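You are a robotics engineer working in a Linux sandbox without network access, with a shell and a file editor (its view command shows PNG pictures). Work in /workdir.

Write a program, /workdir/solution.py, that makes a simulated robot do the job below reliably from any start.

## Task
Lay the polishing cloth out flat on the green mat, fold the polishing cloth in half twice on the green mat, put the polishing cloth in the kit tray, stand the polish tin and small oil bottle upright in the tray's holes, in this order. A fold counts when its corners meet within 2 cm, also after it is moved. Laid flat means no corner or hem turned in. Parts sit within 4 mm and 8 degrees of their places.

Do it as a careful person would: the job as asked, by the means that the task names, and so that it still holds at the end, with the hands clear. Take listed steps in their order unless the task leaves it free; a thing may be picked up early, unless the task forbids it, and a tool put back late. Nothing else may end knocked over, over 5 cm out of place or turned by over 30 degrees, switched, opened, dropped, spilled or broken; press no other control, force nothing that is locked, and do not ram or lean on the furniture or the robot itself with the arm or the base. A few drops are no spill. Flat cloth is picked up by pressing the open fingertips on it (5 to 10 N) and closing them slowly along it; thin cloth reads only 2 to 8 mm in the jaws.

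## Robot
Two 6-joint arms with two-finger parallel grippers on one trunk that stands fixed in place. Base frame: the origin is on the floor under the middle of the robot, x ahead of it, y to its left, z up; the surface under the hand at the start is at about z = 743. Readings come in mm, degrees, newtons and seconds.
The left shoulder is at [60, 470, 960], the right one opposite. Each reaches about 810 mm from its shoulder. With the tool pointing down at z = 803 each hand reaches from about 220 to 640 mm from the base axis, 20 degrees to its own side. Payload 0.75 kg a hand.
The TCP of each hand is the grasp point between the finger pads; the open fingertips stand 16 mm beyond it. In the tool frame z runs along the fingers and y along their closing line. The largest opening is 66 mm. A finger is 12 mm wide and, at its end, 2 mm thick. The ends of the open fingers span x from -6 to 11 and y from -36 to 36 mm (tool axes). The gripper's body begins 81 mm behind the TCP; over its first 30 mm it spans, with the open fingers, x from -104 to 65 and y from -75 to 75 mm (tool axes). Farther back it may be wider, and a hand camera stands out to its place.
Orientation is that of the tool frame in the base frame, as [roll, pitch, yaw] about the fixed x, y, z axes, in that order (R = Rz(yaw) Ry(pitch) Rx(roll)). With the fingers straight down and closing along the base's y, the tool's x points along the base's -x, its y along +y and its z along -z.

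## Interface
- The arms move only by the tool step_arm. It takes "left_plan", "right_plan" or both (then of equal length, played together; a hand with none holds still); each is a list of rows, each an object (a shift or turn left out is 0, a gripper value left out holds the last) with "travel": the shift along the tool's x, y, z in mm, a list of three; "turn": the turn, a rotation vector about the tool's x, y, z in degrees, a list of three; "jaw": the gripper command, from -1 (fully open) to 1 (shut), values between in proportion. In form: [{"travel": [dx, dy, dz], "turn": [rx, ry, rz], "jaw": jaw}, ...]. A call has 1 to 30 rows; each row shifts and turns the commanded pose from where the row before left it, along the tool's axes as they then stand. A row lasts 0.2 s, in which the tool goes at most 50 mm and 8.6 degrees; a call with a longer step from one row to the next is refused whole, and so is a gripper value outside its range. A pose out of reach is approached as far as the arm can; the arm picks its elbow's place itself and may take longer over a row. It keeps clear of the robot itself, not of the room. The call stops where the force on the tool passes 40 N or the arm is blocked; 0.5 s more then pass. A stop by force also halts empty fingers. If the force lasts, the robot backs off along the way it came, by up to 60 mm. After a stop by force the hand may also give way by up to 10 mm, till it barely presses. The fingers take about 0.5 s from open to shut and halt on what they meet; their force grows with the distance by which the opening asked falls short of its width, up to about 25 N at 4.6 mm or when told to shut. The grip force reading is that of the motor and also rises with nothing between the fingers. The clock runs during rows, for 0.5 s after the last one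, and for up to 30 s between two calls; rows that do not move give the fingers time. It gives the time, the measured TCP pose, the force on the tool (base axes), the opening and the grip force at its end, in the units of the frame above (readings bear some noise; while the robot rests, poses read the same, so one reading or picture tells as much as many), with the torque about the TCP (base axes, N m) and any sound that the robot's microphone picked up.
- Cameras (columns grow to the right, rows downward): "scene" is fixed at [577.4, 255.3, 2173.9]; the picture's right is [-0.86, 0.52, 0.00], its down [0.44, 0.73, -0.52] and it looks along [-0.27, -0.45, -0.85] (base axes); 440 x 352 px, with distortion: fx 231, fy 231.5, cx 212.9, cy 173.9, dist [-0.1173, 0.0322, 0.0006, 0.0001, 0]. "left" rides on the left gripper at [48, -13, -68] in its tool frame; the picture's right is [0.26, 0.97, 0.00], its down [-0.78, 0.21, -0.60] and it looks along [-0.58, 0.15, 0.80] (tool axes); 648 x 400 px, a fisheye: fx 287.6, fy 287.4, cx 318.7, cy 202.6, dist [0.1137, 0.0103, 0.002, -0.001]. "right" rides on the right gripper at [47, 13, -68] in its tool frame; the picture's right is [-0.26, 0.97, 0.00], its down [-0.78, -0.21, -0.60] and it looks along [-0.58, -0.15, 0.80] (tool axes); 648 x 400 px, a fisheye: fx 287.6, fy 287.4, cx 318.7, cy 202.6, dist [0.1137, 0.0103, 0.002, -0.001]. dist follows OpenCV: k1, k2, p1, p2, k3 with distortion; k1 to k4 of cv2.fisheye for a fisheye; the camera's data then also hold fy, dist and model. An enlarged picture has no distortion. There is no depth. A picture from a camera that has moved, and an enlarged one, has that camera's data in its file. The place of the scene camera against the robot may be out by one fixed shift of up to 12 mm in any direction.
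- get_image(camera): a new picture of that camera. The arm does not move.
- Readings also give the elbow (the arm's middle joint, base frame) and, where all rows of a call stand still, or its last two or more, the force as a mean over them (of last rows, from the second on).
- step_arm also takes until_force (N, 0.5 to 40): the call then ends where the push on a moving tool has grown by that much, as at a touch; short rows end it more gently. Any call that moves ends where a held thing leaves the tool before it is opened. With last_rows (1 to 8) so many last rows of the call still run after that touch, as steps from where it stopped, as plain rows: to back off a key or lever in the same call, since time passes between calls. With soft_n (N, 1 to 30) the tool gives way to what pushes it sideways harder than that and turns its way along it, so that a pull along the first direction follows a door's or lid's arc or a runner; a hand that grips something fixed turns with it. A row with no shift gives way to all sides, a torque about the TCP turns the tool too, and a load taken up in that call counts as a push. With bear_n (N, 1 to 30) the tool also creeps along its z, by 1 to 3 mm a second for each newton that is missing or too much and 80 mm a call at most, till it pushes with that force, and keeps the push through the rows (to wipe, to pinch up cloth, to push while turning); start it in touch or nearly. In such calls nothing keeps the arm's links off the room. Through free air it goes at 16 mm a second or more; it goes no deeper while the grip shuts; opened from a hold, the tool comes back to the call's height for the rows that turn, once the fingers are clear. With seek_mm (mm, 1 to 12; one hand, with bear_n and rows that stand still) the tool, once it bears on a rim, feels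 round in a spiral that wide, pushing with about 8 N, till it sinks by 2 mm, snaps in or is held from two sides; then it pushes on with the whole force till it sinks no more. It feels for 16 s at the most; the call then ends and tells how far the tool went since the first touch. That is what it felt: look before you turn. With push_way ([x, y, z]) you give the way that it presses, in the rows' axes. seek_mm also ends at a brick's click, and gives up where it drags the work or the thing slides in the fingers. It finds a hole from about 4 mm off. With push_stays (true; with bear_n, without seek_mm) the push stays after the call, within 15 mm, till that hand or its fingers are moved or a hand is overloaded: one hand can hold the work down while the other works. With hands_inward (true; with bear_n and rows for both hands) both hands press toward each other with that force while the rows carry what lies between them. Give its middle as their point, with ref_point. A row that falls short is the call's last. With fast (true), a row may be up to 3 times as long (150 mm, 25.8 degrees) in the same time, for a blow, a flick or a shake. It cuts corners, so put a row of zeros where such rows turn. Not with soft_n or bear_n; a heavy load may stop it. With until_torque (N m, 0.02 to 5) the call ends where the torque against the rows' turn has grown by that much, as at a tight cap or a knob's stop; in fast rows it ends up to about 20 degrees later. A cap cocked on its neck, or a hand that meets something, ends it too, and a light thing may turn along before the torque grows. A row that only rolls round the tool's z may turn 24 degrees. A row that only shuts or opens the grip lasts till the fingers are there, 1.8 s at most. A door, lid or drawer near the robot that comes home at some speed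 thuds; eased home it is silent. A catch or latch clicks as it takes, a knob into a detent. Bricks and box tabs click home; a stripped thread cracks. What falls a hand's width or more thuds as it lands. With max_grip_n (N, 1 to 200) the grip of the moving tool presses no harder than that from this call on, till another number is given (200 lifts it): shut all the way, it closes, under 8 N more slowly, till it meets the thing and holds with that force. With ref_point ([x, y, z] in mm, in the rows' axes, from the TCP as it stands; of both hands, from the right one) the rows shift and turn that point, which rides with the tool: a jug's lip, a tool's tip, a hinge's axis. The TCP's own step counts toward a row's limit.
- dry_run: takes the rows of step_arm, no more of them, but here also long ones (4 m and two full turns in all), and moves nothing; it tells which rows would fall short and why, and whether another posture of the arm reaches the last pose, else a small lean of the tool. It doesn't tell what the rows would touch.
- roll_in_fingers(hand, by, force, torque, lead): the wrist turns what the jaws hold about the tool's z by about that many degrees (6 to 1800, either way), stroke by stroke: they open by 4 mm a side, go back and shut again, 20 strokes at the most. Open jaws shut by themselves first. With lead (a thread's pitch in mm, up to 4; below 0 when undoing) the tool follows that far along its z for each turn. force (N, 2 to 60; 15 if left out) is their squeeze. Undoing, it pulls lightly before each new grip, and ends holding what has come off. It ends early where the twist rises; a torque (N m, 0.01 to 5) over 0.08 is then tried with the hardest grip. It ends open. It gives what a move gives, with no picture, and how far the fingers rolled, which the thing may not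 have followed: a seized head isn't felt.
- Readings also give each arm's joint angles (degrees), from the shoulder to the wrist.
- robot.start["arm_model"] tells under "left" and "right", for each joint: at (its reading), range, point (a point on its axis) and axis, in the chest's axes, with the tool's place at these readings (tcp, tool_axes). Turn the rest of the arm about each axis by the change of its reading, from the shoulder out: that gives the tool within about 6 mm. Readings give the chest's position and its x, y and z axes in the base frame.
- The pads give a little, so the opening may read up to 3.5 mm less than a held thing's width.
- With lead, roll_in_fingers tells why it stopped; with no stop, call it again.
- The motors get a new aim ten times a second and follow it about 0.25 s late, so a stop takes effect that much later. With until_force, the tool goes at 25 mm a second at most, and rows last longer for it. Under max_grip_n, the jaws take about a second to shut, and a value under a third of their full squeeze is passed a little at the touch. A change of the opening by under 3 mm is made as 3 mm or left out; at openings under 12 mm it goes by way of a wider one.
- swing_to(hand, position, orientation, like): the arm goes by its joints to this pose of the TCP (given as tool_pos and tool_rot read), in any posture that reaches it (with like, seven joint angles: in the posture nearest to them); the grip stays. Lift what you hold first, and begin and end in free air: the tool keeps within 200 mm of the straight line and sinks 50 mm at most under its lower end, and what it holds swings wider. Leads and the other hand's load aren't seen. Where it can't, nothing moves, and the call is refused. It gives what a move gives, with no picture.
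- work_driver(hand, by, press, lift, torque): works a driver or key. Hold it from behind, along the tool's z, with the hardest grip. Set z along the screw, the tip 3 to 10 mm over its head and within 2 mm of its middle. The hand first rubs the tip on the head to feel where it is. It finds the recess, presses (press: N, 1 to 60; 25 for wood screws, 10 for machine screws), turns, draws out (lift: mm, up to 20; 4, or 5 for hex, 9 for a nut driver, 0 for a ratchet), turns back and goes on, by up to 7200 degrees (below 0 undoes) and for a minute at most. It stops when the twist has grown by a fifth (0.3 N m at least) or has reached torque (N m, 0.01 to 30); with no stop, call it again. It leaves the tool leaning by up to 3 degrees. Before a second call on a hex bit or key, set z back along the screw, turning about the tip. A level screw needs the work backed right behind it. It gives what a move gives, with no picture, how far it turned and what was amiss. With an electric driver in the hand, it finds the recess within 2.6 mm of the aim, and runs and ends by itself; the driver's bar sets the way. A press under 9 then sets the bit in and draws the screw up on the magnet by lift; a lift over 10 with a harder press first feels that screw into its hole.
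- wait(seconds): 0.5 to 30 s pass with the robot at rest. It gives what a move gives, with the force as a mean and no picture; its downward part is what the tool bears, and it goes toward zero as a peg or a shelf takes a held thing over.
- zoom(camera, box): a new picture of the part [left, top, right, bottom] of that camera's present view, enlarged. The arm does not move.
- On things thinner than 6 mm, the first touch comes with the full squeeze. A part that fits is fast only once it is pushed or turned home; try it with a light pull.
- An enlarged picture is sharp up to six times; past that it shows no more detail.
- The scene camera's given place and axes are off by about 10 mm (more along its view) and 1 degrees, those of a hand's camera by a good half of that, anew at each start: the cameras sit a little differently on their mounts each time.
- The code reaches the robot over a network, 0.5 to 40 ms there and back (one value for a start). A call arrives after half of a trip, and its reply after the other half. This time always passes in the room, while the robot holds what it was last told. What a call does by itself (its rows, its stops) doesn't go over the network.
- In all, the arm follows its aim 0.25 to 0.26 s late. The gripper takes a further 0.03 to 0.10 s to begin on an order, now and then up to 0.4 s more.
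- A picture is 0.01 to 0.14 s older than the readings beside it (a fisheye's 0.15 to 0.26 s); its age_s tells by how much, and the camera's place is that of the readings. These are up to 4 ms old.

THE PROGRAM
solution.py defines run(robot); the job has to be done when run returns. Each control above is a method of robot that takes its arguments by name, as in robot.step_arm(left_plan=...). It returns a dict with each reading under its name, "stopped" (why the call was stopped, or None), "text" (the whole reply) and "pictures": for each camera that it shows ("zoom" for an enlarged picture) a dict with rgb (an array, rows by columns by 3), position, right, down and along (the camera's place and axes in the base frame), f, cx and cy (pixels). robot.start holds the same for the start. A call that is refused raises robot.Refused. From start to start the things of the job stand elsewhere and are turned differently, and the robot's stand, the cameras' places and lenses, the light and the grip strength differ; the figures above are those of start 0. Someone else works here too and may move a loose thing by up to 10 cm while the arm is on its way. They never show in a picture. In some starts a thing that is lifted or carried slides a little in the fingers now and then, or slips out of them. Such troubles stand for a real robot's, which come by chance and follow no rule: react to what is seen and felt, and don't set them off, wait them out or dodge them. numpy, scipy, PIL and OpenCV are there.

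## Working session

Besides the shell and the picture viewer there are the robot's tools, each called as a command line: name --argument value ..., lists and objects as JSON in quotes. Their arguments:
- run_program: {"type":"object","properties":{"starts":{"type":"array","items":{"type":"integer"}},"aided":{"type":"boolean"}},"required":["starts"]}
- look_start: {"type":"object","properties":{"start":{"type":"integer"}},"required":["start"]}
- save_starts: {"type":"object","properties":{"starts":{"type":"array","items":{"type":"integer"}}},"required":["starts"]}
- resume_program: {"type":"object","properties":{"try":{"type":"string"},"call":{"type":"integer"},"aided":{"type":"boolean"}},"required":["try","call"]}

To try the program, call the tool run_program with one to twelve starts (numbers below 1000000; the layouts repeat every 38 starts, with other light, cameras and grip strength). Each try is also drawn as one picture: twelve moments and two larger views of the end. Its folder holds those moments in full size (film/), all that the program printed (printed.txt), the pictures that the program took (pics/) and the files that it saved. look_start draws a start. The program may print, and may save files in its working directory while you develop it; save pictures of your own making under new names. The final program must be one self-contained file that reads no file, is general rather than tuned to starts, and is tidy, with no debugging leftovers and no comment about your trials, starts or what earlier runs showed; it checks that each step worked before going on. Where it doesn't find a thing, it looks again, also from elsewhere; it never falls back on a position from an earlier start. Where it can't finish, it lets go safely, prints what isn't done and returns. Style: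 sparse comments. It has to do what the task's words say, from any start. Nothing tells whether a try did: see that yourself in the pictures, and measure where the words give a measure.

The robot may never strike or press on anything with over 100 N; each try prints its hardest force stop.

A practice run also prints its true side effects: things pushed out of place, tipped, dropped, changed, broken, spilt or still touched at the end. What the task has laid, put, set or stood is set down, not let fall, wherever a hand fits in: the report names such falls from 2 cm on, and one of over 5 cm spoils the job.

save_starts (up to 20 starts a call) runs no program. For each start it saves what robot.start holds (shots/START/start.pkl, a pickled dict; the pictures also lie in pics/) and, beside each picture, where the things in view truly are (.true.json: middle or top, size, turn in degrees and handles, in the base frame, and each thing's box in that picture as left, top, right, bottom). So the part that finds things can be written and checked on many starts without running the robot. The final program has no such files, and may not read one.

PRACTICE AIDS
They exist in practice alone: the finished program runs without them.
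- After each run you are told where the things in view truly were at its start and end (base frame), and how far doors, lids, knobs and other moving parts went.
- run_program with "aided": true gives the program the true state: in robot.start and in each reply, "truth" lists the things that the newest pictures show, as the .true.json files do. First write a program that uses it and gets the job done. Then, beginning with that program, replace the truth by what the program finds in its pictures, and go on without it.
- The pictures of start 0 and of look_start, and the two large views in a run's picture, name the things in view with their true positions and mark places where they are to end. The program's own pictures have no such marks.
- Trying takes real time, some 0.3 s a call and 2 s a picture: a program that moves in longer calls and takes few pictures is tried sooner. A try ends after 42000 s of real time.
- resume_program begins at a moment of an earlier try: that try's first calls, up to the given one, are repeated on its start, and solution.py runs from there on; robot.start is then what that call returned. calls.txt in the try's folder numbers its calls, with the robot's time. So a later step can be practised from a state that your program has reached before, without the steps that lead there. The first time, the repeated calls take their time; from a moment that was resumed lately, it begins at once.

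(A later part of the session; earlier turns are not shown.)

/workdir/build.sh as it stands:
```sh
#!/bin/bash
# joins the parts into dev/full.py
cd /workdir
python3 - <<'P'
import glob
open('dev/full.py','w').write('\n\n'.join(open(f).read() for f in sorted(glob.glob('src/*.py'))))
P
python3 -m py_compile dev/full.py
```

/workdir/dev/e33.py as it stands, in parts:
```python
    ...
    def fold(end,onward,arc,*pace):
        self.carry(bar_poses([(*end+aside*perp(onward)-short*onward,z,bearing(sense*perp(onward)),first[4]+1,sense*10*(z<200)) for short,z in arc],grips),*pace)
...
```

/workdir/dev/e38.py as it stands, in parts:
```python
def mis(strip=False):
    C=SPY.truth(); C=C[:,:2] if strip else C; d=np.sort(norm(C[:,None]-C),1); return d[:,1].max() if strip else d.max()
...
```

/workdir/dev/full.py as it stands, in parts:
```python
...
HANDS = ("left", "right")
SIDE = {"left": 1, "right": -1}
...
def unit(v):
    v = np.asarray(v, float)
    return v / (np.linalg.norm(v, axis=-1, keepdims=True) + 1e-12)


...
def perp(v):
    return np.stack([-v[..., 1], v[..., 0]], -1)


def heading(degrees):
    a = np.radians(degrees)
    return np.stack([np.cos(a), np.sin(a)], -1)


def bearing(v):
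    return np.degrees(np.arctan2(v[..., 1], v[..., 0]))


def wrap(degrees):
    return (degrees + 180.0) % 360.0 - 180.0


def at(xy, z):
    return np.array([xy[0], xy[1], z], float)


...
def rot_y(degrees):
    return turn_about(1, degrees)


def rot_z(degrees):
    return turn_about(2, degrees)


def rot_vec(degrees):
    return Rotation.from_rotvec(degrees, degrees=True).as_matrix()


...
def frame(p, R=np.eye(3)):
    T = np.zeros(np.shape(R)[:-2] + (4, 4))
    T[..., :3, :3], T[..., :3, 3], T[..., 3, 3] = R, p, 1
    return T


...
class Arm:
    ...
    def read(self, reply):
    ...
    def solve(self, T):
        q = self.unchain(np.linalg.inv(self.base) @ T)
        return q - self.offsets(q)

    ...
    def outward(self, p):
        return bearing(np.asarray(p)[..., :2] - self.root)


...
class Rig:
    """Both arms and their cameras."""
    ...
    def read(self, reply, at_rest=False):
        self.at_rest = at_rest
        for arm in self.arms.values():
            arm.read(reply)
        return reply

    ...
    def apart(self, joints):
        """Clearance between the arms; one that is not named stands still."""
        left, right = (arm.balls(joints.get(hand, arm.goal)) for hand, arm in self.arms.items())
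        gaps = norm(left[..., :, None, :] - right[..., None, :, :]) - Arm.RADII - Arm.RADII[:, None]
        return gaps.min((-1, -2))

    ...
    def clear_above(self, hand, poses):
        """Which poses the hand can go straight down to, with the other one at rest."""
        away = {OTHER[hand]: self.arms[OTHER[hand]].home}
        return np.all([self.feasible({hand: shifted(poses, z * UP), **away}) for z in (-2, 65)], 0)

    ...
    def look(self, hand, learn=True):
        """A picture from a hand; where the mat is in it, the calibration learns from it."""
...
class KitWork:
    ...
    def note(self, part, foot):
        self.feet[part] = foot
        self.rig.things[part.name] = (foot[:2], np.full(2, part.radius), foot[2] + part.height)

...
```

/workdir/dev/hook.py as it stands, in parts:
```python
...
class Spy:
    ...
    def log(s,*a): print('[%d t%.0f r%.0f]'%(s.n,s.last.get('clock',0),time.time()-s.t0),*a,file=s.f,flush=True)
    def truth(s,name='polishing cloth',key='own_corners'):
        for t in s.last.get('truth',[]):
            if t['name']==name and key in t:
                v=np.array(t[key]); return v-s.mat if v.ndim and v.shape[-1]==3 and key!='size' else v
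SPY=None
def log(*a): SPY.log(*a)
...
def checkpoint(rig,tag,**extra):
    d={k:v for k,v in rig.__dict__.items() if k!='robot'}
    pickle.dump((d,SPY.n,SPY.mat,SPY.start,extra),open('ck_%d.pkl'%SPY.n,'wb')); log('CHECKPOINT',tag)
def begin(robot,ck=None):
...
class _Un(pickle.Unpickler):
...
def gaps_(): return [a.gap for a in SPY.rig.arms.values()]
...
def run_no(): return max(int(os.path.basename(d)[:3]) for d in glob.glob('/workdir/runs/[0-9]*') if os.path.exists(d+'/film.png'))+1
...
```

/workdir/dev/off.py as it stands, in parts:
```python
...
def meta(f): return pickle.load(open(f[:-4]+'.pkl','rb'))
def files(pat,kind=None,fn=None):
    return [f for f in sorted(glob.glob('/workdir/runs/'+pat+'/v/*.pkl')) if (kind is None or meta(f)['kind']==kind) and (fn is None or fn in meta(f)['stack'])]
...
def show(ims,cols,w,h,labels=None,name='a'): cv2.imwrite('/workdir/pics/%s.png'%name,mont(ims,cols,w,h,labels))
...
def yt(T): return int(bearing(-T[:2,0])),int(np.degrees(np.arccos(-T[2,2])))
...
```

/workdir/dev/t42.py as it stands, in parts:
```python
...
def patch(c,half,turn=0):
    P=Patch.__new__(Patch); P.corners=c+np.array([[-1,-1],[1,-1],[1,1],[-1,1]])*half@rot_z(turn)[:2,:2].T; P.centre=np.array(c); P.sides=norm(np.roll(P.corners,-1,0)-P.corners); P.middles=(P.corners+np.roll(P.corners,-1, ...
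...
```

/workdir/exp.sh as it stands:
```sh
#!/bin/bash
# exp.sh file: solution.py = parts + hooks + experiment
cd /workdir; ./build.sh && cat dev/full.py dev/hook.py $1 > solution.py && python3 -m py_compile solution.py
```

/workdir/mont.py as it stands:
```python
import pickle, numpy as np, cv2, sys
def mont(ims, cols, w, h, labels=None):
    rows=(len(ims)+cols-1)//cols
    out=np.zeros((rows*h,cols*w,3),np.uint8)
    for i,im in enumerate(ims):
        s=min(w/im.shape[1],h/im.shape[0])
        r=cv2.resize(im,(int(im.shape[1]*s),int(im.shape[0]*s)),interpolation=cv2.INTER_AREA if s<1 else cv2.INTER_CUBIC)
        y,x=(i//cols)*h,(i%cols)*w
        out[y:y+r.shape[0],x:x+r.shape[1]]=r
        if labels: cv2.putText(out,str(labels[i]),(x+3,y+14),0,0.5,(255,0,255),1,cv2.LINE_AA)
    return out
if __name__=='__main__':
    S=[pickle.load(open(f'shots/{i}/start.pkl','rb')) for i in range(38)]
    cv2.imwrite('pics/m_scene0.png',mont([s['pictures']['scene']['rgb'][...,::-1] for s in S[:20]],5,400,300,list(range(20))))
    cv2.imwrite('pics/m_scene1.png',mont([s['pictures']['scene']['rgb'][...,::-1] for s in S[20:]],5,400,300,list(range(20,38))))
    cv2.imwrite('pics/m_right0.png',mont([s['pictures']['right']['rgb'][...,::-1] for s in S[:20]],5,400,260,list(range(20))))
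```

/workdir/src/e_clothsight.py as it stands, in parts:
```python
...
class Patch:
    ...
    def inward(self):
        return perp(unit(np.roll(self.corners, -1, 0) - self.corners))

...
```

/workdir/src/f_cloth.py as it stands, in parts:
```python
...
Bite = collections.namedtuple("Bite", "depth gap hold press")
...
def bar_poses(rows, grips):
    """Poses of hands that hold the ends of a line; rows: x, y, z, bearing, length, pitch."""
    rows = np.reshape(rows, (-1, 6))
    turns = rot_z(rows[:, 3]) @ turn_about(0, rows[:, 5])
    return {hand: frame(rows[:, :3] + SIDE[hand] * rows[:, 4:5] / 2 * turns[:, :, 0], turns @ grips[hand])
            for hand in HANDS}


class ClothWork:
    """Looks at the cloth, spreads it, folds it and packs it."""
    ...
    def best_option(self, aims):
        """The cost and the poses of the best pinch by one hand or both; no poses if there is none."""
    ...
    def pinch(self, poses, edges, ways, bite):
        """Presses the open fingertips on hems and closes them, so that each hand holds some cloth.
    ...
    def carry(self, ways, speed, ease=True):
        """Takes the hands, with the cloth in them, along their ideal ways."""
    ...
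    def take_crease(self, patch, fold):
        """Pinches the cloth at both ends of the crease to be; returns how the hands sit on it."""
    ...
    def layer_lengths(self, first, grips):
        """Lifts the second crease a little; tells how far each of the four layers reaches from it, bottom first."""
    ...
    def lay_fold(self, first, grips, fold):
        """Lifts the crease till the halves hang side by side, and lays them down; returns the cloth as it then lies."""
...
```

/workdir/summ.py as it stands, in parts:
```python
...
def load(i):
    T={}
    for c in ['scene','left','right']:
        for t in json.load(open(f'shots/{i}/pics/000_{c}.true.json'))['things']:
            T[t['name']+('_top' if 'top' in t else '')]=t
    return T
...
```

```bash
cd /workdir; cat src/b_arm.py | sed -n 1,110p; cat dev/off.py dev/ed.py; cat dev/e37.py | head -40
```

```text
# ---------------------------------------------------------------- arms

class Arm:
    """Kinematics of one arm, as read and as calibrated against the mat."""

    # joint offsets, camera mount shift and turn, sag of shoulder and elbow
    PRIOR = np.array([1.2, 1, 1, 3, 2, 3, 6, 6, 10, 0.5, 0.5, 0.5, 0.3, 0.3])
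    # balls (x, y, z from the fingertips, radius) that cover the hand; the first two are the fingers
    BALLS = np.array([[0, 16, -24, 22], [0, -16, -24, 22], [0, 25, -68, 34], [0, -25, -68, 34],
                      [0, 42, -116, 42], [0, -42, -116, 42], [0, 0, -166, 48], [0, 0, -216, 48],
                      [-76, 0, -108, 40], [40, 0, -98, 28]], float)
    RADII = np.r_[BALLS[:, 3], [55] * 4]
    # how far each joint stays off its command: degrees, degrees per burden, degrees per N m
    FRICTION = np.array([0.3, 0.0, 0.25, 0.15, 0.13, 0.33])
    DRAG = np.array([0.0, 0.55, 0.27, 0.0, 0.0, 0.0])
    SAG = np.array([0.0, 0.95, 0.6, 0.0, 0.0, 0.0])
    SOFTNESS = np.array([0.3, 0.28, 0.24, 0.6, 0.24, 0.0])

    def __init__(self, hand, start):
        model = start["arm_model"][hand]
        points = np.array(model["point"])
        upper = points[3] - points[1]
        self.hand = hand
        self.spin = np.sign(model["axis"][0][2])
        self.shoulder = points[1] + np.round(start["chest position"])
        self.links = norm(upper), norm(points[5] - points[3]), norm(model["tcp"] - points[5]) + TIP
        self.crook = np.degrees(np.arccos(upper[2] / norm(upper))) - model["at"][1]
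        self.stops = np.delete(model["range"], 2, 0).T
        self.low = np.maximum(self.stops[0] + 4, [-120, -30, 32, -100, 14, -168])
        self.high = np.minimum(self.stops[1] - 2, [120, 70, 165, 100, 124, 168])
        self.base = np.eye(4)
        self.errors = np.zeros(len(self.PRIOR))
        self.read(start)
        self.mount = np.linalg.inv(self.chain(self.joints)) @ camera_frame(start["pictures"][hand])
        self.command = self.joints - 0.7 * self.SAG * self.burden(self.joints)
        self.goal = self.joints.copy()
        self.lead = np.zeros(6)
        self.bias = np.zeros(6)

    def read(self, reply):
        key = self.hand + "_"
        if key + "tool_pos" not in reply:
            return
        R = Rotation.from_euler("xyz", reply[key + "tool_rot"], degrees=True).as_matrix()
        self.joints = self.unchain(frame(reply[key + "tool_pos"] + TIP * R[:, 2], R))
        self.force = np.array(reply.get(key + "mean force", reply[key + "wrist_force"]))
        self.posture = list(reply[key + "joint angles"])
        self.gap = reply[key + "finger_gap"]

    def chain(self, q):
        """Fingertip pose in the base frame for joint angles q."""
        q = np.moveaxis(q, -1, 0)
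        swivel = rot_z(self.spin * q[0])
        upper = swivel @ rot_y(q[1] + self.crook)
        fore = swivel @ rot_y(q[1] + q[2])
        tool = fore @ rot_z(self.spin * q[3]) @ rot_y(q[4]) @ rot_z(self.spin * q[5])
        tip = sum(R[..., 2] * length for R, length in zip((upper, fore, tool), self.links))
        return frame(self.shoulder + tip, tool)

    def tool(self, q):
        return self.chain(q) @ frame(-TIP * UP)

    def unchain(self, T):
        """Joint angles for fingertip poses in the base frame; out of reach the arm is straight."""
        a, b, c = self.links
        wrist = T[..., :3, 3] - c * T[..., :3, 2] - self.shoulder
        bend = np.arccos(np.clip((norm(wrist) ** 2 - a * a - b * b) / (2 * a * b), -1, 1))
        lean = np.arctan2(norm(wrist[..., :2]), wrist[..., 2])
        lean = lean - np.arctan2(b * np.sin(bend), a + b * np.cos(bend))
        swivel, lean, bend = bearing(wrist), np.degrees(lean), np.degrees(bend)
        M = np.swapaxes(rot_z(swivel) @ rot_y(lean + bend), -1, -2) @ T[..., :3, :3]
        pitch = np.degrees(np.arccos(np.clip(M[..., 2, 2], -1, 1)))
        roll = np.degrees(np.arctan2(M[..., 2, 1], -M[..., 2, 0]))
        return np.stack([self.spin * swivel, lean - self.crook, bend + self.crook,
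                         self.spin * bearing(M[..., 2]), pitch, self.spin * roll], -1)

    def burden(self, q):
        """How heavily the arm's weight bears on each joint."""
        load = np.zeros(q.shape)
        load[..., 2] = np.sin(np.radians(q[..., 1] + q[..., 2]))
        load[..., 1] = np.sin(np.radians(q[..., 1] + self.crook)) + 0.7 * load[..., 2]
        return load

    def offsets(self, q):
        return self.errors[:6] + np.r_[0, self.errors[12:], 0, 0, 0] * (self.burden(q) - [0, 1.4, 0.9, 0, 0, 0])

    def aim(self, q, press):
        """The command that takes the joints on to q, and there presses down with so many newtons."""
        self.lead = self.lead + np.minimum(np.abs(q - self.goal) / 0.4, 1) * (np.sign(q - self.goal) - self.lead)
        self.goal = q
        burden = self.burden(q)
        levers = np.degrees(self.chain(q) - self.chain(q + np.eye(6)))[:, 2, 3] / 1000
        friction = self.lead * (self.FRICTION + self.DRAG * np.abs(burden))
        command = q + self.bias + friction - self.SAG * burden + self.SOFTNESS * levers * press
        return np.clip(command, self.stops[0] + 0.4, self.stops[1] - 0.4)

    def place(self, q):
        """True fingertip pose in the mat's frame for the readings q."""
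        return self.base @ self.chain(q + self.offsets(q))

    def solve(self, T):
        q = self.unchain(np.linalg.inv(self.base) @ T)
        return q - self.offsets(q)

    def margin(self, T, roll=True):
        """Degrees by which poses keep off joint limits and singular postures."""
        q = self.solve(T)
        return np.minimum(q - self.low, self.high - q)[..., :5 + roll].min(-1)

    def within_limits(self, way):
import sys,glob,pickle,os,time
sys.path.insert(0,'/workdir'); sys.path.insert(0,'/workdir/dev')
from full import *
from mont import mont
np.set_printoptions(precision=2,suppress=True,linewidth=190)
def load(f):
    f=f[:-4]; d=pickle.load(open(f+'.pkl','rb')); p=dict(d['p']); p['rgb']=cv2.imread(f+'.png')[...,::-1].copy()
    v=View(p,d['pose'],d['cast']); v.meta=d; v.name=f.split('/')[-3].replace('start','')+'/'+f.split('/')[-1]; return v
def meta(f): return pickle.load(open(f[:-4]+'.pkl','rb'))
def files(pat,kind=None,fn=None):
    return [f for f in sorted(glob.glob('/workdir/runs/'+pat+'/v/*.pkl')) if (kind is None or meta(f)['kind']==kind) and (fn is None or fn in meta(f)['stack'])]
def truth(v,name='polishing cloth',key='own_corners'):
    for t in v.meta['truth'] or []:
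        if t['name']==name and key in t:
            x=np.array(t[key]); return x-v.meta['mat'] if x.ndim and x.shape[-1]==3 else x
def line(im,v,a,b,col,n=60):
    for u in v.project(np.linspace(a,b,n)): cv2.circle(im,(int(u[0]),int(u[1])),1,col,-1)
def show(ims,cols,w,h,labels=None,name='a'): cv2.imwrite('/workdir/pics/%s.png'%name,mont(ims,cols,w,h,labels))
def sends(run):
    f=open('/workdir/runs/%s/send.pkl'%run,'rb'); o=[]
    while 1:
        try: o.append(pickle.load(f))
        except EOFError: return o
import types,full
_m=types.ModuleType('devmod'); sys.modules['devmod']=_m; _m.__dict__.update(full.__dict__)
def rig_of(run,k=-1):
    f=sorted(glob.glob('/workdir/runs/%s/ck_*.pkl'%run),key=lambda f:int(f.split('_')[-1][:-4]))[k]
    r=Rig.__new__(Rig); r.__dict__.update(pickle.load(open(f,'rb'))[0])
    for a in r.arms.values():
        if not hasattr(a,'low'): a.low=np.maximum(a.limits[:,0]+4,[-120,-30,32,-100,14,-168]); a.high=np.minimum(a.limits[:,1]-2,[120,70,165,100,124,168])
    return r
def yt(T): return int(bearing(-T[:2,0])),int(np.degrees(np.arccos(-T[2,2])))
import json
def ideal(s):
    st=pickle.load(open('/workdir/shots/%d/start.pkl'%s,'rb')); rig=Rig(types.SimpleNamespace(start=st)); T={}
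    for f in glob.glob('/workdir/shots/%d/pics/*.true.json'%s):
        for t in json.load(open(f))['things']: T.setdefault(t['name'],{}).update(t)
    if 'green mat' not in T: return None
    mat=np.array(T['green mat']['top']); rig.mat=mat
    for a in rig.arms.values(): a.base=frame(-mat); a.goal=a.solve(a.home)
    for n in('polish tin','small oil bottle'):
        if n in T: t=T[n]; rig.things[n]=((np.array(t['centre'])-mat)[:2],np.array(t['size'][:2])/2,t['foot_top_z'][1]-743)
    rig.things['tray']=(np.array([-40,-385.]),np.array([155,116.]),27); return rig
def rep(f,old,new,n=1):
    f='/workdir/'+f; s=open(f).read(); assert s.count(old)>=1,('missing',old[:60]); assert n is None or s.count(old)==n,('many',old[:60]); open(f,'w').write(s.replace(old,new))
def cut(f,a,b,new):
    f='/workdir/'+f; s=open(f).read(); i=s.index(a); j=s.index(b,i+1) if b else len(s); open(f,'w').write(s[:i]+new+s[j:])
def add(f,new): open('/workdir/'+f,'a').write(new)
def trial(W,L,rng,k):
    rig=W.rig; m=W.side; f=W.folds[1]
    def C(): SPY.get_image(camera='scene'); return SPY.truth()[L]
    C0=C(); u=unit((C0[2]+C0[3]-C0[0]-C0[1])[:2]); v=perp(u); v*=-np.sign(v[0]); mid=C0[:,:2].mean(0)
    V=dict(gap=rng.choice([50,58,66]),hold=rng.choice([4.4,5.6,7.0]),press=rng.choice([1.5,4,9]),depth=rng.choice([12,21]),off=rng.choice([-3,0,3]),tilt=rng.choice([0,12,24]))
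    p=mid+(k*14.82+V['off'])*u; far=HANDS[int(m>0)]
    edges={far:p-2*v,OTHER[far]:p+164*v}; ways={far:v[None],OTHER[far]:-v[None]}; bite=Bite(V['depth'],V['gap'],V['hold'],V['press'])
    _,poses=W.best_option({h:(edges[h]+(bite.depth if h==far else 12)*ways[h][0],u,f.turn-f.lengthwise,m*(V['tilt'] if h==far else V['tilt']+26)) for h in HANDS})
    if not poses: log('NOPOSE'); return True
    V['tilt']=yt(poses[far])[2]
    W.pinch(poses,edges,ways,bite); g=[rig.arms[h].gap for h in (far,OTHER[far])]; C1=C()
    T={h:a.target for h,a in rig.arms.items()}
    rig.move({h:shifted(T[h],50*UP) for h in T},70,close=True); C2=C(); g+=[rig.arms[h].gap for h in (far,OTHER[far])]
    if k==0: rig.look(far,False)
    log('TRIAL',repr(({a:float(b) for a,b in V.items()},k,g,u.round(3).tolist(),C0.tolist(),C1.tolist(),C2.tolist())))
    rig.move({h:shifted(T[h],-14*UP) for h in T},70,close=True); rig.jaws(HANDS,[20,40,62]); rig.move({h:shifted(T[h],75*UP) for h in T},90,close=True)
    for again in range(3):
        C3=C(); aims={}; slides={}; u=unit((C3[2]+C3[3]-C3[0]-C3[1])[:2]); v=perp(u); v*=-np.sign(v[0])
        for i,j in ((0,1),(3,2)):
            c=(C3[i,:2]+C3[j,:2])/2; h=HANDS[int(c[1]<mid[1])]; s=SIDE[h]; w=u*np.sign(u[1])*s; a=c+81*v-32*w; b=W.folds[0].centre+[0,s*(163-32+7)]
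            slides[h]=b-a; aims[h]=((a+b)/2,heading(0))
        if again==2 or again and abs(u[0])<0.08 and norm((C3[0]-C3[3])[:2])>316: break
        _,poses=W.best_option(aims)
        if not poses: return False
        W.rub({h:np.array([shifted(T,at(s*slides[h],0)) for s in np.r_[-0.5:0.5:9j,0.5]]) for h,T in poses.items()},np.full(10,64))
    log('RESTORED',again,C3.tolist()); return max(norm((C3[0]-C3[1])[:2]),norm((C3[2]-C3[3])[:2]))<18 and norm((C3[0]-C3[3])[:2])>305
@guarded
def run(robot):
    global SNAP
    SNAP=False
    rig=begin(robot); rig.calibrate(); K=KitWork(rig); K.locate(TIN,BOTTLE); K.locate_tray(); W=ClothWork(rig); W.TRIES=6; bite=HEM
    rng=np.random.default_rng(int(robot.start['left_tool_pos'][0]*10)+SEED)
    for cycle in range(3):
      if SPY.n>330: break
      try:
        P=W.spread(bite); checkpoint(rig,'flat',P=P); bite=HEM; F=SPY.truth(); log('variant','An')
        far=np.argsort(F[:,0])[2:]; near=np.argsort(F[:,0])[:2]; A,B=far[np.argsort(-F[far,1])],near[np.argsort(-F[near,1])]; i=int(W.side>0); L=[A[i],B[i],B[1-i],A[1-i]]
        if not W.attempt(W.fold,P,W.folds[0]): continue
        P=W.survey(); bite=TOP_LAYER; checkpoint(rig,'strip',P=P); C=SPY.truth()[L]
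        if max(norm((C[0]-C[1])[:2]),norm((C[2]-C[3])[:2]))>15: continue
```

```bash
cd /workdir; cat >> dev/hook.py <<'E'
def resume(robot,pat='1[0-9][0-9]'):
    import re
    best=[]
    for f in glob.glob('/workdir/runs/%s_*/log.txt'%pat):
        for l in open(f):
            m=re.match(r'\[(\d+) t(\d+) r\d+\] CHECKPOINT',l)
            if m and abs(int(m[2])-robot.start['clock'])<3:
                ck='%s/ck_%s.pkl'%(f.split('/')[-2],m[1]); d=_Un(open('/workdir/runs/'+ck,'rb')).load()[0]
                best.append((sum(np.abs(np.array(a.posture)-robot.start[h+'_joint angles']).sum() for h,a in d['arms'].items()) if 'left_joint angles' in robot.start else abs(int(m[2])-robot.start['clock']),ck))
    rig=begin(robot,min(best)[1]); log('RESUMED',min(best)); SPY.ck=min(best)[1]; SPY.get_image(camera='scene'); log('patch',SPY.truth().astype(int).tolist()); return rig
E
cat > dev/e39.py <<'E'
@guarded
def run(robot):
    global SNAP
    SNAP=False
    rig=resume(robot); W=ClothWork(rig); P=SPY.extra['P']; log('CHECKPOINT flat')
    f=W.folds[0]._replace(bite=Bite(13,44,0,3.5),lead=-7); W.PITCH=-15
    g=W.take_crease(P,f); P=W.lay_fold(W.bar,g,f); checkpoint(rig,'strip',P=P)
    f=W.folds[1]._replace(bite=Bite(5,30,0,3.5),lead=0); W.PITCH=-35
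    g=W.take_crease(P,f); first=W.bar; note('pinched')
    for h in HANDS: rig.look(h,False)
    E=W.layer_lengths(first,g); log('lengths',E.round(1).tolist()); log('at_tent',SPY.truth().tolist())
    P=W.lay_fold(first,g,f); checkpoint(rig,'packet',P=P)
E
sed -i "s/if m and abs(int(m\[2\])-robot.start\['clock'\])<3:/if m and abs(int(m[2])-robot.start['clock'])<3 and os.path.exists(f[:-7]+'ck_%s.pkl'%m[1]):/" dev/hook.py
./exp.sh dev/e39.py
```

```text
(no output)
```

resume_program --try "117_start42" --call 175 --aided true

```text
start 42: the program ran to its end; ended at 334 s after 38 calls; force stops 0; side effects: care cloth is still touched; picture: runs/118_start42/film.png
truly, at the start (base frame, mm): polishing cloth middle [576.0, -12.0, 758.0], its own corners [[541.0, 92.0, 748.0], [565.0, -12.0, 744.0], [678.0, -125.0, 745.0], [504.0, 33.0, 744.0]], 26% lying open; green mat top [493.0, -19.0, 743.0], turned -90.0 degrees; kit tray top [414.0, -404.0, 745.0], turned -90.0 degrees; polish tin middle [419.0, 273.0, 754.0], turned 114.0 degrees; small oil bottle middle [293.0, 301.0, 777.0], turned 128.0 degrees; kit tray middle [453.0, -404.0, 755.0], turned -90.0 degrees
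truly, at the end (base frame, mm): polishing cloth middle [425.0, -45.0, 748.0], its own corners [[500.0, 107.0, 752.0], [505.0, -192.0, 745.0], [504.0, -195.0, 744.0], [498.0, 104.0, 750.0]], 47% lying open; green mat top [493.0, -19.0, 743.0], turned -90.0 degrees; kit tray top [414.0, -404.0, 745.0], turned -90.0 degrees; polish tin middle [419.0, 273.0, 754.0], turned 114.0 degrees; small oil bottle middle [293.0, 301.0, 777.0], turned 128.0 degrees; kit tray middle [453.0, -404.0, 755.0], turned -90.0 degrees
EXC NameError("name 'note' is not defined")
```

resume_program --try "117_start70" --call 126 --aided true

```text
start 70: the program ran to its end; ended at 251 s after 40 calls; force stops 0; side effects: care cloth is still touched; picture: runs/119_start70/film.png
truly, at the start (base frame, mm): polishing cloth middle [403.0, -99.0, 760.0], its own corners [[343.0, -1.0, 744.0], [404.0, -106.0, 744.0], [512.0, -203.0, 744.0], [332.0, -82.0, 746.0]], 25% lying open; green mat top [443.0, -69.0, 743.0], turned -90.0 degrees; kit tray top [364.0, -454.0, 745.0], turned -90.0 degrees; polish tin middle [337.0, 232.0, 754.0], turned 9.0 degrees; small oil bottle middle [486.0, 226.0, 777.0], turned -149.0 degrees; kit tray middle [403.0, -454.0, 755.0], turned -90.0 degrees
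truly, at the end (base frame, mm): polishing cloth middle [419.0, -37.0, 748.0], its own corners [[487.0, 119.0, 748.0], [499.0, -182.0, 746.0], [493.0, -199.0, 750.0], [490.0, 122.0, 746.0]], 48% lying open; green mat top [443.0, -69.0, 743.0], turned -90.0 degrees; kit tray top [364.0, -454.0, 745.0], turned -90.0 degrees; polish tin middle [337.0, 232.0, 754.0], turned 9.0 degrees; small oil bottle middle [486.0, 226.0, 777.0], turned -149.0 degrees; kit tray middle [403.0, -454.0, 755.0], turned -90.0 degrees
EXC NameError("name 'note' is not defined")
```

```bash
cd /workdir; sed -n '1,3p' dev/e38.py >> dev/hook.py; tail -3 dev/hook.py | cut -c1-100; cd dev; python3 t106.py 118,119; grep -h "find_edge\|pinch\|hang" ../runs/11[89]*/log.txt | cut -c1-200
```

```text
def mis(strip=False):
    C=SPY.truth(); C=C[:,:2] if strip else C; d=np.sort(norm(C[:,None]-C),1); return d[:,1].max() if
def note(tag): SPY.get_image(camera='scene'); log('at_'+tag,SPY.truth().tolist())
 118_42    176 m+1 k  2 g2.3 2.3 h  2   1 |x  3   2 y  4   1 z  2   1 S  5
 119_70    127 m+1 k  1 g3.6 2.3 h-24 -11 |x-19  -5 y  6   8 z  2  -3 S 20
[179 t279 r4] find_edge ('left', array([-0.1, -1.8]))
[180 t279 r5] find_edge ('right', array([0. , 0.1]))
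[188 t291 r42] pinch (None, [2.3, 2.3], [('l', [-25, 159, 1], -91, 6), ('r', [-32, -134, 1], 88, 6)], 'W11')
[191 t296 r57] hang [[-8, 156, -155], [-6, -168, -147], [-17, -170, -146], [-13, 152, -153]] dz -8 [2.3, 2.3]
[194 t300 r73] hang [[6, 157, -151], [2, -166, -145], [-8, -170, -148], [0, 153, -153]] dz -7 [2.3, 2.3]
[206 t324 r108] find_edge ('left', array([5.1, 0. ]))
[207 t324 r109] find_edge ('right', array([-0.,  0.]))
[213 t334 r154] pinch (None, [3.0, 2.1], [('l', [-142, -28, 4], 0, 36), ('r', [13, -26, 2], 0, 18)], 'W11')
    g=W.take_crease(P,f); first=W.bar; note('pinched')
[130 t194 r3] find_edge ('left', array([ 0. , -0.9]))
[131 t194 r4] find_edge ('right', array([ 0. , -0.1]))
[137 t204 r34] pinch (None, [3.6, 2.3], [('l', [-21, 196, 1], -88, 6), ('r', [-12, -96, 1], 91, 6)], 'W11')
[140 t209 r47] hang [[2, 172, -127], [-1, -154, -141], [0, -162, -152], [-15, 162, -151]] dz 1 [3.6, 2.3]
[143 t214 r59] hang [[3, 171, -129], [1, -155, -141], [1, -163, -152], [-13, 161, -153]] dz 2 [3.6, 2.3]
[159 t240 r96] find_edge ('left', array([0.9, 0. ]))
[160 t240 r96] find_edge ('right', array([-1., -0.]))
[166 t251 r137] pinch (None, [2.7, 1.2], [('l', [-95, 30, 4], 0, 36), ('r', [59, 35, 2], 0, 18)], 'W11')
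    g=W.take_crease(P,f); first=W.bar; note('pinched')
```

```bash
cd /workdir/dev; ls -t e*.py | head -24 | tr '\n' ' '; echo; for f in e2[6-9].py e3[0-6].py; do echo "== $f $(wc -l < $f) $(date -r $f +%H:%M)"; grep -h "^def \|^#" $f | cut -c1-150; done; ls ../*.md ../notes* 2>/dev/null
```

```text
e39.py e38.py e37.py e36.py e35.py e34.py e34r.py e33.py e32.py e31.py e30.py e23.py e25.py e24.py e22.py e21.py e20.py e29.py e28.py e27.py e26.py e18.py e19a.py e19.py 
== e26.py 16 23:34
def nudge(W,point,d,run=26):
def run(robot):
== e27.py 8 23:50
def run(robot):
== e28.py 9 23:53
def run(robot):
== e29.py 13 00:38
def run(robot):
== e30.py 28 06:18
def fold_x(self, patch):
def run(robot):
== e31.py 21 07:39
def dg(C): return norm(C[0]-C[2])-norm(C[1]-C[3])
def tdg(P):
def strip(W,o):
def log(*a):
def sm(s,c,w):
def run(robot):
== e32.py 41 07:55
def mis(strip=False):
def looks(rig,h,pts):
def iron(W,P,h,way):
def run(robot):
== e33.py 30 09:19
def study(self,patch,ds):
def run(robot):
== e34.py 24 10:02
def mis(strip=False):
def looks(rig,h,pts):
def folds_b(W):
def run(robot):
== e35.py 48 10:57
def study(self,patch,fold,V):
def folds_b(W):
def layers(ck):
def run(robot):
== e36.py 30 11:31
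def mis(strip=False):
def looks(rig,h,pts):
def run(robot):
```

```bash
cd /workdir/dev; cat e30.py | cut -c1-260; echo ----; cat e33.py | cut -c1-260; echo; grep -n "V=\|V\[" e35.py | cut -c1-260 | head -20
```

```text
def fold_x(self, patch):
    poses, corners, ways = self.corners_pinch(patch)
    if not self.pinch(poses, corners, ways, HEM): return False
    first, sense = self.bar, np.sign(ways["left"][0, 0])
    grips = {hand: rot_z(-first[3]) @ T[:3, :3] for hand, T in poses.items()}
    aside = sense * (first[:2] - np.mean(list(corners.values()), 0)) @ heading(first[3])
    onward = sense * heading(0)
    end = np.clip(self.rig.front - [28, 30 * self.side], [97, 175] - MAT_HALF, MAT_HALF - [97, 175]) + CLOTH / 4 * onward
    def fold(arc, pitch, *pace):
        rows = [(*end + aside * perp(onward) - short * onward, z, bearing(sense * perp(onward)), first[4] + 3, sense * pitch) for short, z in arc]
        return self.carry(bar_poses(rows, grips), *pace)
    width = patch.sides[np.argmin(patch.inward @ onward)]
    def see():
        SPY.get_image(camera='scene'); T=SPY.truth()[lo]; u=unit((T[0]-T[1])[:2]); o=perp(u)*np.sign(perp(u)@onward); return T[:,:2].mean(0),o,T[:,:2]
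    fold(self.ARC[:1],0,100); SPY.get_image(camera='scene'); T=SPY.truth(); lo=np.argsort(T[:,2])[:2]; lo=lo[np.argsort(-T[lo,1])]; e0,o0=end,onward
    for a,b in VAR:
        end,onward,T0=see()
        fold([(162-b,162),(135-.7*a-b,135),(90-a,92),(50-.6*a,50),(24-.25*a,26)],10,90); _,_,T1=see()
        fold([(12,12)],10,40,False); _,_,T2=see()
        fold([(-8,12)],10,40,False); _,o,T3=see(); H=np.array([self.arms[h].pose[:2,3] for h in HANDS])
        print((a,b),'moved',((T1-T0)@onward).round(),((T2-T0)@onward).round(),'short',((T3-H)@o).round(),'aside',((H-T3)@perp(o)).mean().round(),gaps_())
        fold([(50,50),(135,135)],10,120); end,onward=e0,o0; fold(self.ARC[:1],0,100)
VAR=[(0,0),(20,0),(40,0),(-15,0),(20,20),(0,0),(20,0),(40,0)]
@guarded
def run(robot):
    global SNAP
    SNAP=False
    rig=begin(robot,['095_start37/ck_456.pkl','095_start25/ck_437.pkl','095_start32/ck_735.pkl'][run_no()-97]); W=ClothWork(rig); fold_x(W,SPY.extra['P'])
----
def study(self,patch,ds):
    rig=self.rig; T=SPY.truth(); far=np.argsort(T[:,0])[2:]; near=np.argsort(T[:,0])[:2]; far=far[np.argsort(-T[far,1])]; near=near[np.argsort(-T[near,1])]
    poses,corners,ways=self.corners_pinch(patch); self.pinch(poses,corners,ways,HEM)
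    first,sense=self.bar,np.sign(ways["left"][0,0]); grips={hand:rot_z(-first[3])@T[:3,:3] for hand,T in poses.items()}
    aside=sense*((first[:2]-np.mean(list(corners.values()),0))@heading(first[3])); width=patch.sides[np.argmin(sense*patch.inward[:,0])]
    middle=np.clip(rig.front+[5,-42*self.side],[110,175]-MAT_HALF,MAT_HALF-[110,175]); planned=middle+[sense*CLOTH/4,0],sense*heading(0)
    def fold(end,onward,arc,*pace):
        self.carry(bar_poses([(*end+aside*perp(onward)-short*onward,z,bearing(sense*perp(onward)),first[4]+1,sense*10*(z<200)) for short,z in arc],grips),*pace)
    def rec(tag,d,look=False):
        if look: [rig.look(h) for h in HANDS]
        else: SPY.get_image(camera='scene')
        T=SPY.truth(); log('REC',repr((tag,d,T[near].tolist(),T[far].tolist(),[a.pose[:3,3].round(1).tolist() for a in rig.arms.values()],end.round(1).tolist(),round(float(bearing(onward)),1))))
    for k,d in enumerate(ds):
        fold(*planned,[(153,232)],100); end,onward=fit_end([ClothMap(rig.look(h),middle) for h in HANDS],*planned,width); rec('up',d)
        fold(end,onward,[(162+d,162-d),(135+d,135-d),(90+2*d,92)],90); rec('mid',d,True)
        fold(end,onward,[(50+1.5*d,50),(24+d,26),(10,11)],70); rec('down',d)
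        if k==len(ds)-1: break
        fold(end,onward,[(-20,12)],50,False); rec('taut',d,True)
        fold(end,onward,[(-2,34)],50,False); rec('back',d,True)
        fold(end,onward,[(135,150)],120)
    self.release(HANDS,0.1*onward); rec('free',d); self.extent=box_of(end-(CLOTH/4-5)*onward,[CLOTH/4+20,CLOTH/2+20])
    P=self.survey(); self.smooth(*P.hem_ends(onward)); self.rig.withdraw(); rec('smooth',d)
@guarded
def run(robot):
    global SNAP
    SNAP=False
    rig=begin(robot); rig.calibrate(); K=KitWork(rig); K.locate(TIN,BOTTLE); K.locate_tray(); W=ClothWork(rig); W.TRIES=6
    r=int(robot.start['left_tool_pos'][0]*10)
    P=W.spread(HEM); checkpoint(rig,'flat',P=P)
    W.attempt(study,W,P,[[12,6,0,-7,6,12,3],[0,0,7,7,-7,0,3]][r%2])

3:    o=np.argsort(C[:,:2]@heading(fold.lengthwise)); F=V['L']; L=F
44:    ck,V=PLAN[run_no()-FIRST]; ck=ck.replace('_','_start'); print(ck,V)
45:    rig=begin(robot,ck.replace('/','/ck_')+'.pkl'); W=ClothWork(rig); P=SPY.extra['P']; A,B,b=layers(ck); i=int((W.side>0)!=b); V=dict(V,L=[A[i],B[i],B[1-i],A[1-i]])
```

```bash
cd /workdir; grep -h CHECKP runs/118*/log.txt; cat > dev/x40.py <<'E'
ROLL={}
def pinch_options(self, hand, point, inward, turn=0.0, tilt=None):
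        arm, yaw = self.arms[hand], bearing(inward) - 90
        skew, roll, leeway = (30, 1.5, 45) if tilt is None else (0, 0, 15)
        if hand in ROLL: skew,roll,leeway=0,ROLL[hand],45
        flips, skews, tilts = (a.ravel() for a in np.meshgrid([1, -1], np.arange(-skew, skew + 1, 10), np.arange(-42, 43, 6)))
        yaws = yaw + 90 * (1 - flips) + skews
        points = point + 4 * np.sign(tilts)[:, None] * heading(yaws)
        poses = frame(np.c_[points, 1 + 6 * np.abs(np.sin(np.radians(tilts)))+roll/8],
                      rot_vec(at(roll * heading(yaw), 0)) @ rot_z(yaws) @ rot_y(180 - tilts))
        twists = wrap(yaws - arm.outward(point)) + np.c_[[0, turn + arm.outward(point) + SIDE[hand] * 55]]
        spare = arm.high[1] - arm.solve(poses)[:, 1]
        costs = ((flips * tilts - (tilt or 0)) / leeway) ** 2 + (skews / 35) ** 2 + ((twists / 160) ** 8).sum(0)
        costs += (np.maximum(12 - spare, 0) / 16) ** 2
        ok = self.rig.clear_above(hand, poses) & (spare > 1.5)
        return poses[ok], costs[ok]
ClothWork.pinch_options=pinch_options
def crease_plan(self,patch,fold,across,roll=12,depth=4):
        side = np.argmax(patch.inward @ heading(fold.lengthwise))
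        lengthwise = perp(unit(patch.inward[side - 1] - patch.inward[side - 3]))
        edges, ways = ({hand: values[side - 2 + SIDE[hand]] for hand in HANDS}
                       for values in (patch.middles - fold.lead * patch.inward[side], patch.inward[:, None]))
        ROLL.update(dict.fromkeys(across,roll))
        _, poses = self.best_option({hand: (edges[hand] + fold.bite.depth * ways[hand][0], ways[hand][0], fold.turn - fold.lengthwise) if hand in across else (edges[hand] + depth * ways[hand][0], lengthwise, fold.turn - fold.lengthwise, tilt)
                                     for hand, tilt in zip(HANDS, fold.tilts)})
        ROLL.clear()
        return poses,edges,ways,fold.bite
E
cd dev; cat > t129.py <<'E'
from off import *
exec(open('x40.py').read())
for ck in ['116_start7/ck_152','109_start20/ck_157','116_start10/ck_209','116_start36/ck_235','109_start2/ck_211','114_start5/ck_376']:
    d=pickle.load(open('/workdir/runs/%s.pkl'%ck,'rb')); rig=Rig.__new__(Rig); rig.__dict__.update(d[0]); W=ClothWork(rig); P=d[4]['P']
    for ac in (HANDS,[HANDS[int(W.side>0)]]):
      for roll in (8,12,16):
        p=crease_plan(W,P,W.folds[1]._replace(bite=Bite(3,22,0,7),lead=0),ac,roll)[0]
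        print(ck,W.side,len(ac),roll,p and [(h[0],yt(T)) for h,T in p.items()], p and int(rig.apart({h:rig.arms[h].solve(T) for h,T in p.items()})))
E
python3 t129.py
```

```text
[176 t274 r1] CHECKPOINT flat
[203 t317 r104] CHECKPOINT strip
116_start7/ck_152 1 2 8 [('l', (-90, 9)), ('r', (85, 30))] 34
116_start7/ck_152 1 2 12 [('l', (-90, 13)), ('r', (81, 37))] 52
116_start7/ck_152 1 2 16 None None
116_start7/ck_152 1 1 8 [('l', (0, 36)), ('r', (85, 30))] 55
116_start7/ck_152 1 1 12 [('l', (0, 36)), ('r', (81, 37))] 65
116_start7/ck_152 1 1 16 None None
109_start20/ck_157 -1 2 8 [('l', (-85, 30)), ('r', (91, 9))] 39
109_start20/ck_157 -1 2 12 [('l', (-81, 37)), ('r', (91, 13))] 57
109_start20/ck_157 -1 2 16 [('l', (-75, 44)), ('r', (91, 17))] 75
109_start20/ck_157 -1 1 8 [('l', (-85, 30)), ('r', (0, 36))] 60
109_start20/ck_157 -1 1 12 [('l', (-81, 37)), ('r', (0, 36))] 70
109_start20/ck_157 -1 1 16 [('l', (-75, 44)), ('r', (0, 36))] 79
116_start10/ck_209 1 2 8 [('l', (-90, 9)), ('r', (84, 30))] 39
116_start10/ck_209 1 2 12 [('l', (-90, 13)), ('r', (80, 37))] 57
116_start10/ck_209 1 2 16 [('l', (-89, 15)), ('r', (75, 44))] 70
116_start10/ck_209 1 1 8 [('l', (0, 36)), ('r', (84, 30))] 59
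116_start10/ck_209 1 1 12 [('l', (0, 36)), ('r', (80, 37))] 69
116_start10/ck_209 1 1 16 [('l', (0, 36)), ('r', (75, 44))] 79
116_start36/ck_235 -1 2 8 [('l', (-84, 30)), ('r', (91, 9))] 38
116_start36/ck_235 -1 2 12 [('l', (-80, 37)), ('r', (91, 13))] 56
116_start36/ck_235 -1 2 16 [('l', (-75, 44)), ('r', (90, 15))] 69
116_start36/ck_235 -1 1 8 [('l', (-84, 30)), ('r', (0, 36))] 58
116_start36/ck_235 -1 1 12 [('l', (-80, 37)), ('r', (0, 36))] 68
116_start36/ck_235 -1 1 16 [('l', (-75, 44)), ('r', (0, 36))] 78
109_start2/ck_211 -1 2 8 [('l', (-86, 30)), ('r', (90, 9))] 38
109_start2/ck_211 -1 2 12 [('l', (-82, 37)), ('r', (91, 13))] 56
109_start2/ck_211 -1 2 16 [('l', (-76, 44)), ('r', (91, 17))] 73
109_start2/ck_211 -1 1 8 [('l', (-86, 30)), ('r', (0, 36))] 58
109_start2/ck_211 -1 1 12 [('l', (-82, 37)), ('r', (0, 36))] 68
109_start2/ck_211 -1 1 16 [('l', (-76, 44)), ('r', (0, 36))] 78
114_start5/ck_376 1 2 8 [('l', (-91, 9)), ('r', (84, 30))] 38
114_start5/ck_376 1 2 12 [('l', (-91, 13)), ('r', (80, 37))] 56
114_start5/ck_376 1 2 16 None None
114_start5/ck_376 1 1 8 [('l', (0, 36)), ('r', (84, 30))] 58
114_start5/ck_376 1 1 12 [('l', (0, 36)), ('r', (80, 37))] 69
114_start5/ck_376 1 1 16 None None
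```

```bash
cd /workdir; cat dev/x40.py > dev/e40.py; cat >> dev/e40.py <<'E'
PLAN={120:(Bite(3,22,0,7),2),121:(Bite(3,22,3.3,7),2)}
def layers(m):
    C=SPY.truth(); lo=np.argsort(-m*C[:,1]); return lo
@guarded
def run(robot):
    global SNAP
    SNAP=False
    rig=resume(robot); W=ClothWork(rig); P=SPY.extra['P']; bite,n=PLAN[run_no()]
    f=W.folds[1]._replace(bite=bite,lead=0); W.PITCH=-35
    plan=crease_plan(W,P,f,HANDS if n==2 else [HANDS[int(W.side>0)]],8); W.pinch(*plan); first=W.bar; print(gaps_())
    g={hand: rot_z(-first[3]) @ T[:3, :3] for hand, T in plan[0].items()}; note('pinched')
    for h in HANDS: rig.look(h,False)
    W.carry(bar_poses((*first[:2], 65, *first[3:]), g), 70); note('tent')
    for h in HANDS: rig.look(h,False)
    P=W.lay_fold(first,g,f); checkpoint(rig,'packet',P=P); print('M',mis())
E
./exp.sh dev/e40.py
```

```text
(no output)
```

resume_program --try "118_start42" --call 203 --aided true

```text
start 42: the program ran to its end; ended at 397 s after 62 calls; force stops 0; side effects: none; picture: runs/120_start42/film.png
truly, at the start (base frame, mm): polishing cloth middle [576.0, -12.0, 758.0], its own corners [[541.0, 92.0, 748.0], [565.0, -12.0, 744.0], [678.0, -125.0, 745.0], [504.0, 33.0, 744.0]], 26% lying open; green mat top [493.0, -19.0, 743.0], turned -90.0 degrees; kit tray top [414.0, -404.0, 745.0], turned -90.0 degrees; polish tin middle [419.0, 273.0, 754.0], turned 114.0 degrees; small oil bottle middle [293.0, 301.0, 777.0], turned 128.0 degrees; kit tray middle [453.0, -404.0, 755.0], turned -90.0 degrees
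truly, at the end (base frame, mm): polishing cloth middle [429.0, -12.0, 754.0], its own corners [[538.0, -83.0, 744.0], [495.0, -97.0, 744.0], [458.0, 21.0, 744.0], [504.0, -41.0, 746.0]], 30% lying open; green mat top [493.0, -19.0, 743.0], turned -90.0 degrees; kit tray top [414.0, -404.0, 745.0], turned -90.0 degrees; polish tin middle [419.0, 273.0, 754.0], turned 114.0 degrees; small oil bottle middle [293.0, 301.0, 777.0], turned 128.0 degrees; kit tray middle [453.0, -404.0, 755.0], turned -90.0 degrees
[2.1, 1.6]
M 131.20975573485381
```

resume_program --try "118_start42" --call 203 --aided true

```text
start 42: the program ran to its end; ended at 374 s after 41 calls; force stops 0; side effects: none; picture: runs/121_start42/film.png
truly, at the start (base frame, mm): polishing cloth middle [576.0, -12.0, 758.0], its own corners [[541.0, 92.0, 748.0], [565.0, -12.0, 744.0], [678.0, -125.0, 745.0], [504.0, 33.0, 744.0]], 26% lying open; green mat top [493.0, -19.0, 743.0], turned -90.0 degrees; kit tray top [414.0, -404.0, 745.0], turned -90.0 degrees; polish tin middle [419.0, 273.0, 754.0], turned 114.0 degrees; small oil bottle middle [293.0, 301.0, 777.0], turned 128.0 degrees; kit tray middle [453.0, -404.0, 755.0], turned -90.0 degrees
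truly, at the end (base frame, mm): polishing cloth middle [425.0, -49.0, 745.0], its own corners [[501.0, 114.0, 752.0], [509.0, -205.0, 746.0], [504.0, -211.0, 744.0], [500.0, 111.0, 750.0]], 51% lying open; green mat top [493.0, -19.0, 743.0], turned -90.0 degrees; kit tray top [414.0, -404.0, 745.0], turned -90.0 degrees; polish tin middle [419.0, 273.0, 754.0], turned 114.0 degrees; small oil bottle middle [293.0, 301.0, 777.0], turned 128.0 degrees
[2.8, 3.7]
M 325.1122882943676
```

```bash
cd /workdir/dev; grep -h "jaws\|pinch\|at_\|hang\|STOP" ../runs/12[01]*/log.txt | sed 's/array//g' | cut -c1-200; cat > t130.py <<'E'
from off import *
F=[f for p in sys.argv[1:] for f in files(p+'*','look') if meta(f)['stack'][-1] in('run','trial')]
ims=[load(f).rgb[60:400,120:520,::-1] for f in F]
show(ims,4,400,340,[f.split('/')[-3][:3]+f.split('/')[-1] for f in F])
E
python3 t130.py 120 121
```

```text
[211 t328 r10] jaws [('l', ([-0.8,  0.5,  0.7]), ([-2.,  1., 13.]), 21.4, 0.1), ('r', ([3.3, 0.9, 0.9]), ([-0., -2.,  8.]), 21.6, 0.1)]
[213 t332 r21] jaws [('l', ([3.3, 0.6, 0.5]), ([-1.,  0.,  1.]), 0.0, 15.5), ('r', ([-0.3,  2.2,  2.6]), ([ 3.,  2., -4.]), 1.6, 20.7)]
[216 t335 r31] jaws [('l', ([4.3, 0.6, 3.5]), ([-1.,  1.,  2.]), 22.1, 0.0)]
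[222 t341 r45] jaws [('l', ([0.5, 1.1, 1.5]), ([-3.,  6., 13.]), 21.4, 0.1)]
[223 t344 r53] STOP step_arm stopped in row 10 (left hand): the held thing left the tool;
[225 t346 r58] jaws [('l', ([-0.1, -0. ,  1.8]), ([-1.,  2.,  0.]), 0.0, 16.1)]
[228 t349 r66] jaws [('l', ([ 3.1, -1.4, -0.7]), ([-1.,  1.,  2.]), 23.0, 0.0)]
[234 t355 r82] jaws [('l', ([ 0.3, -0.6,  1.1]), ([-6.,  9., 12.]), 26.0, 0.0)]
[236 t359 r94] jaws [('l', ([-5.7, -4.5,  0.2]), ([-2., -1.,  5.]), 2.3, 9.1)]
[237 t360 r97] pinch (None, [2.1, 1.6], [('l', [-147, -32, 2], -90, 9), ('r', [11, -22, 5], 85, 30)], 'W11')
[238 t360 r98] at_pinched [[3.0, 133.0, 9.0], [17.0, -180.0, 3.0], [11.0, -190.0, 1.0], [1.0, 131.0, 7.0]]
[243 t363 r109] at_tent [[-7.0, 121.0, 11.0], [9.0, -168.0, 2.0], [0.0, -179.0, 1.0], [-8.0, 122.0, 7.0]]
[249 t368 r124] hang [[44, -59, -165], [-24, -55, -148], [-7, 35, -182], [-7, -22, -177]] dz 5 [2.1, 1.6]
[252 t374 r140] hang [[42, -45, -166], [-17, -59, -151], [-44, 54, -175], [7, -2, -169]] dz 6 [2.3, 1.4]
[211 t328 r10] jaws [('l', ([-2.6,  0.3,  0.9]), ([-6., 10., 16.]), 21.4, 0.1), ('r', ([3.8, 0.3, 1. ]), ([-2., -2.,  8.]), 21.6, 0.2)]
[213 t333 r24] jaws [('l', ([-2. , -4.7, -0.1]), ([ 2., -8.,  2.]), 5.8, 8.4), ('r', ([1.4, 2.7, 2.6]), ([12.,  8., -4.]), 3.7, 0.0)]
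[214 t334 r27] STOP step_arm stopped in row 2 (left hand): the held thing left the tool; 
[216 t336 r28] pinch (None, [2.8, 3.7], [('l', [-147, -32, 2], -90, 9), ('r', [11, -22, 5], 85, 30)], 'W11')
[217 t336 r28] at_pinched [[8.0, 133.0, 9.0], [16.0, -186.0, 3.0], [11.0, -192.0, 1.0], [7.0, 130.0, 7.0]]
[222 t338 r31] at_tent [[8.0, 133.0, 9.0], [16.0, -186.0, 3.0], [11.0, -192.0, 1.0], [7.0, 130.0, 7.0]]
[228 t344 r35] hang [[149, -91, -182], [-169, -64, -188], [-175, -58, -190], [146, -90, -184]] dz -6 [2.8, 3.7]
[231 t350 r39] hang [[-56, 117, -175], [-152, -188, -181], [-158, -192, -183], [-58, 114, -177]] dz -4 [2.8, 3.7]
```

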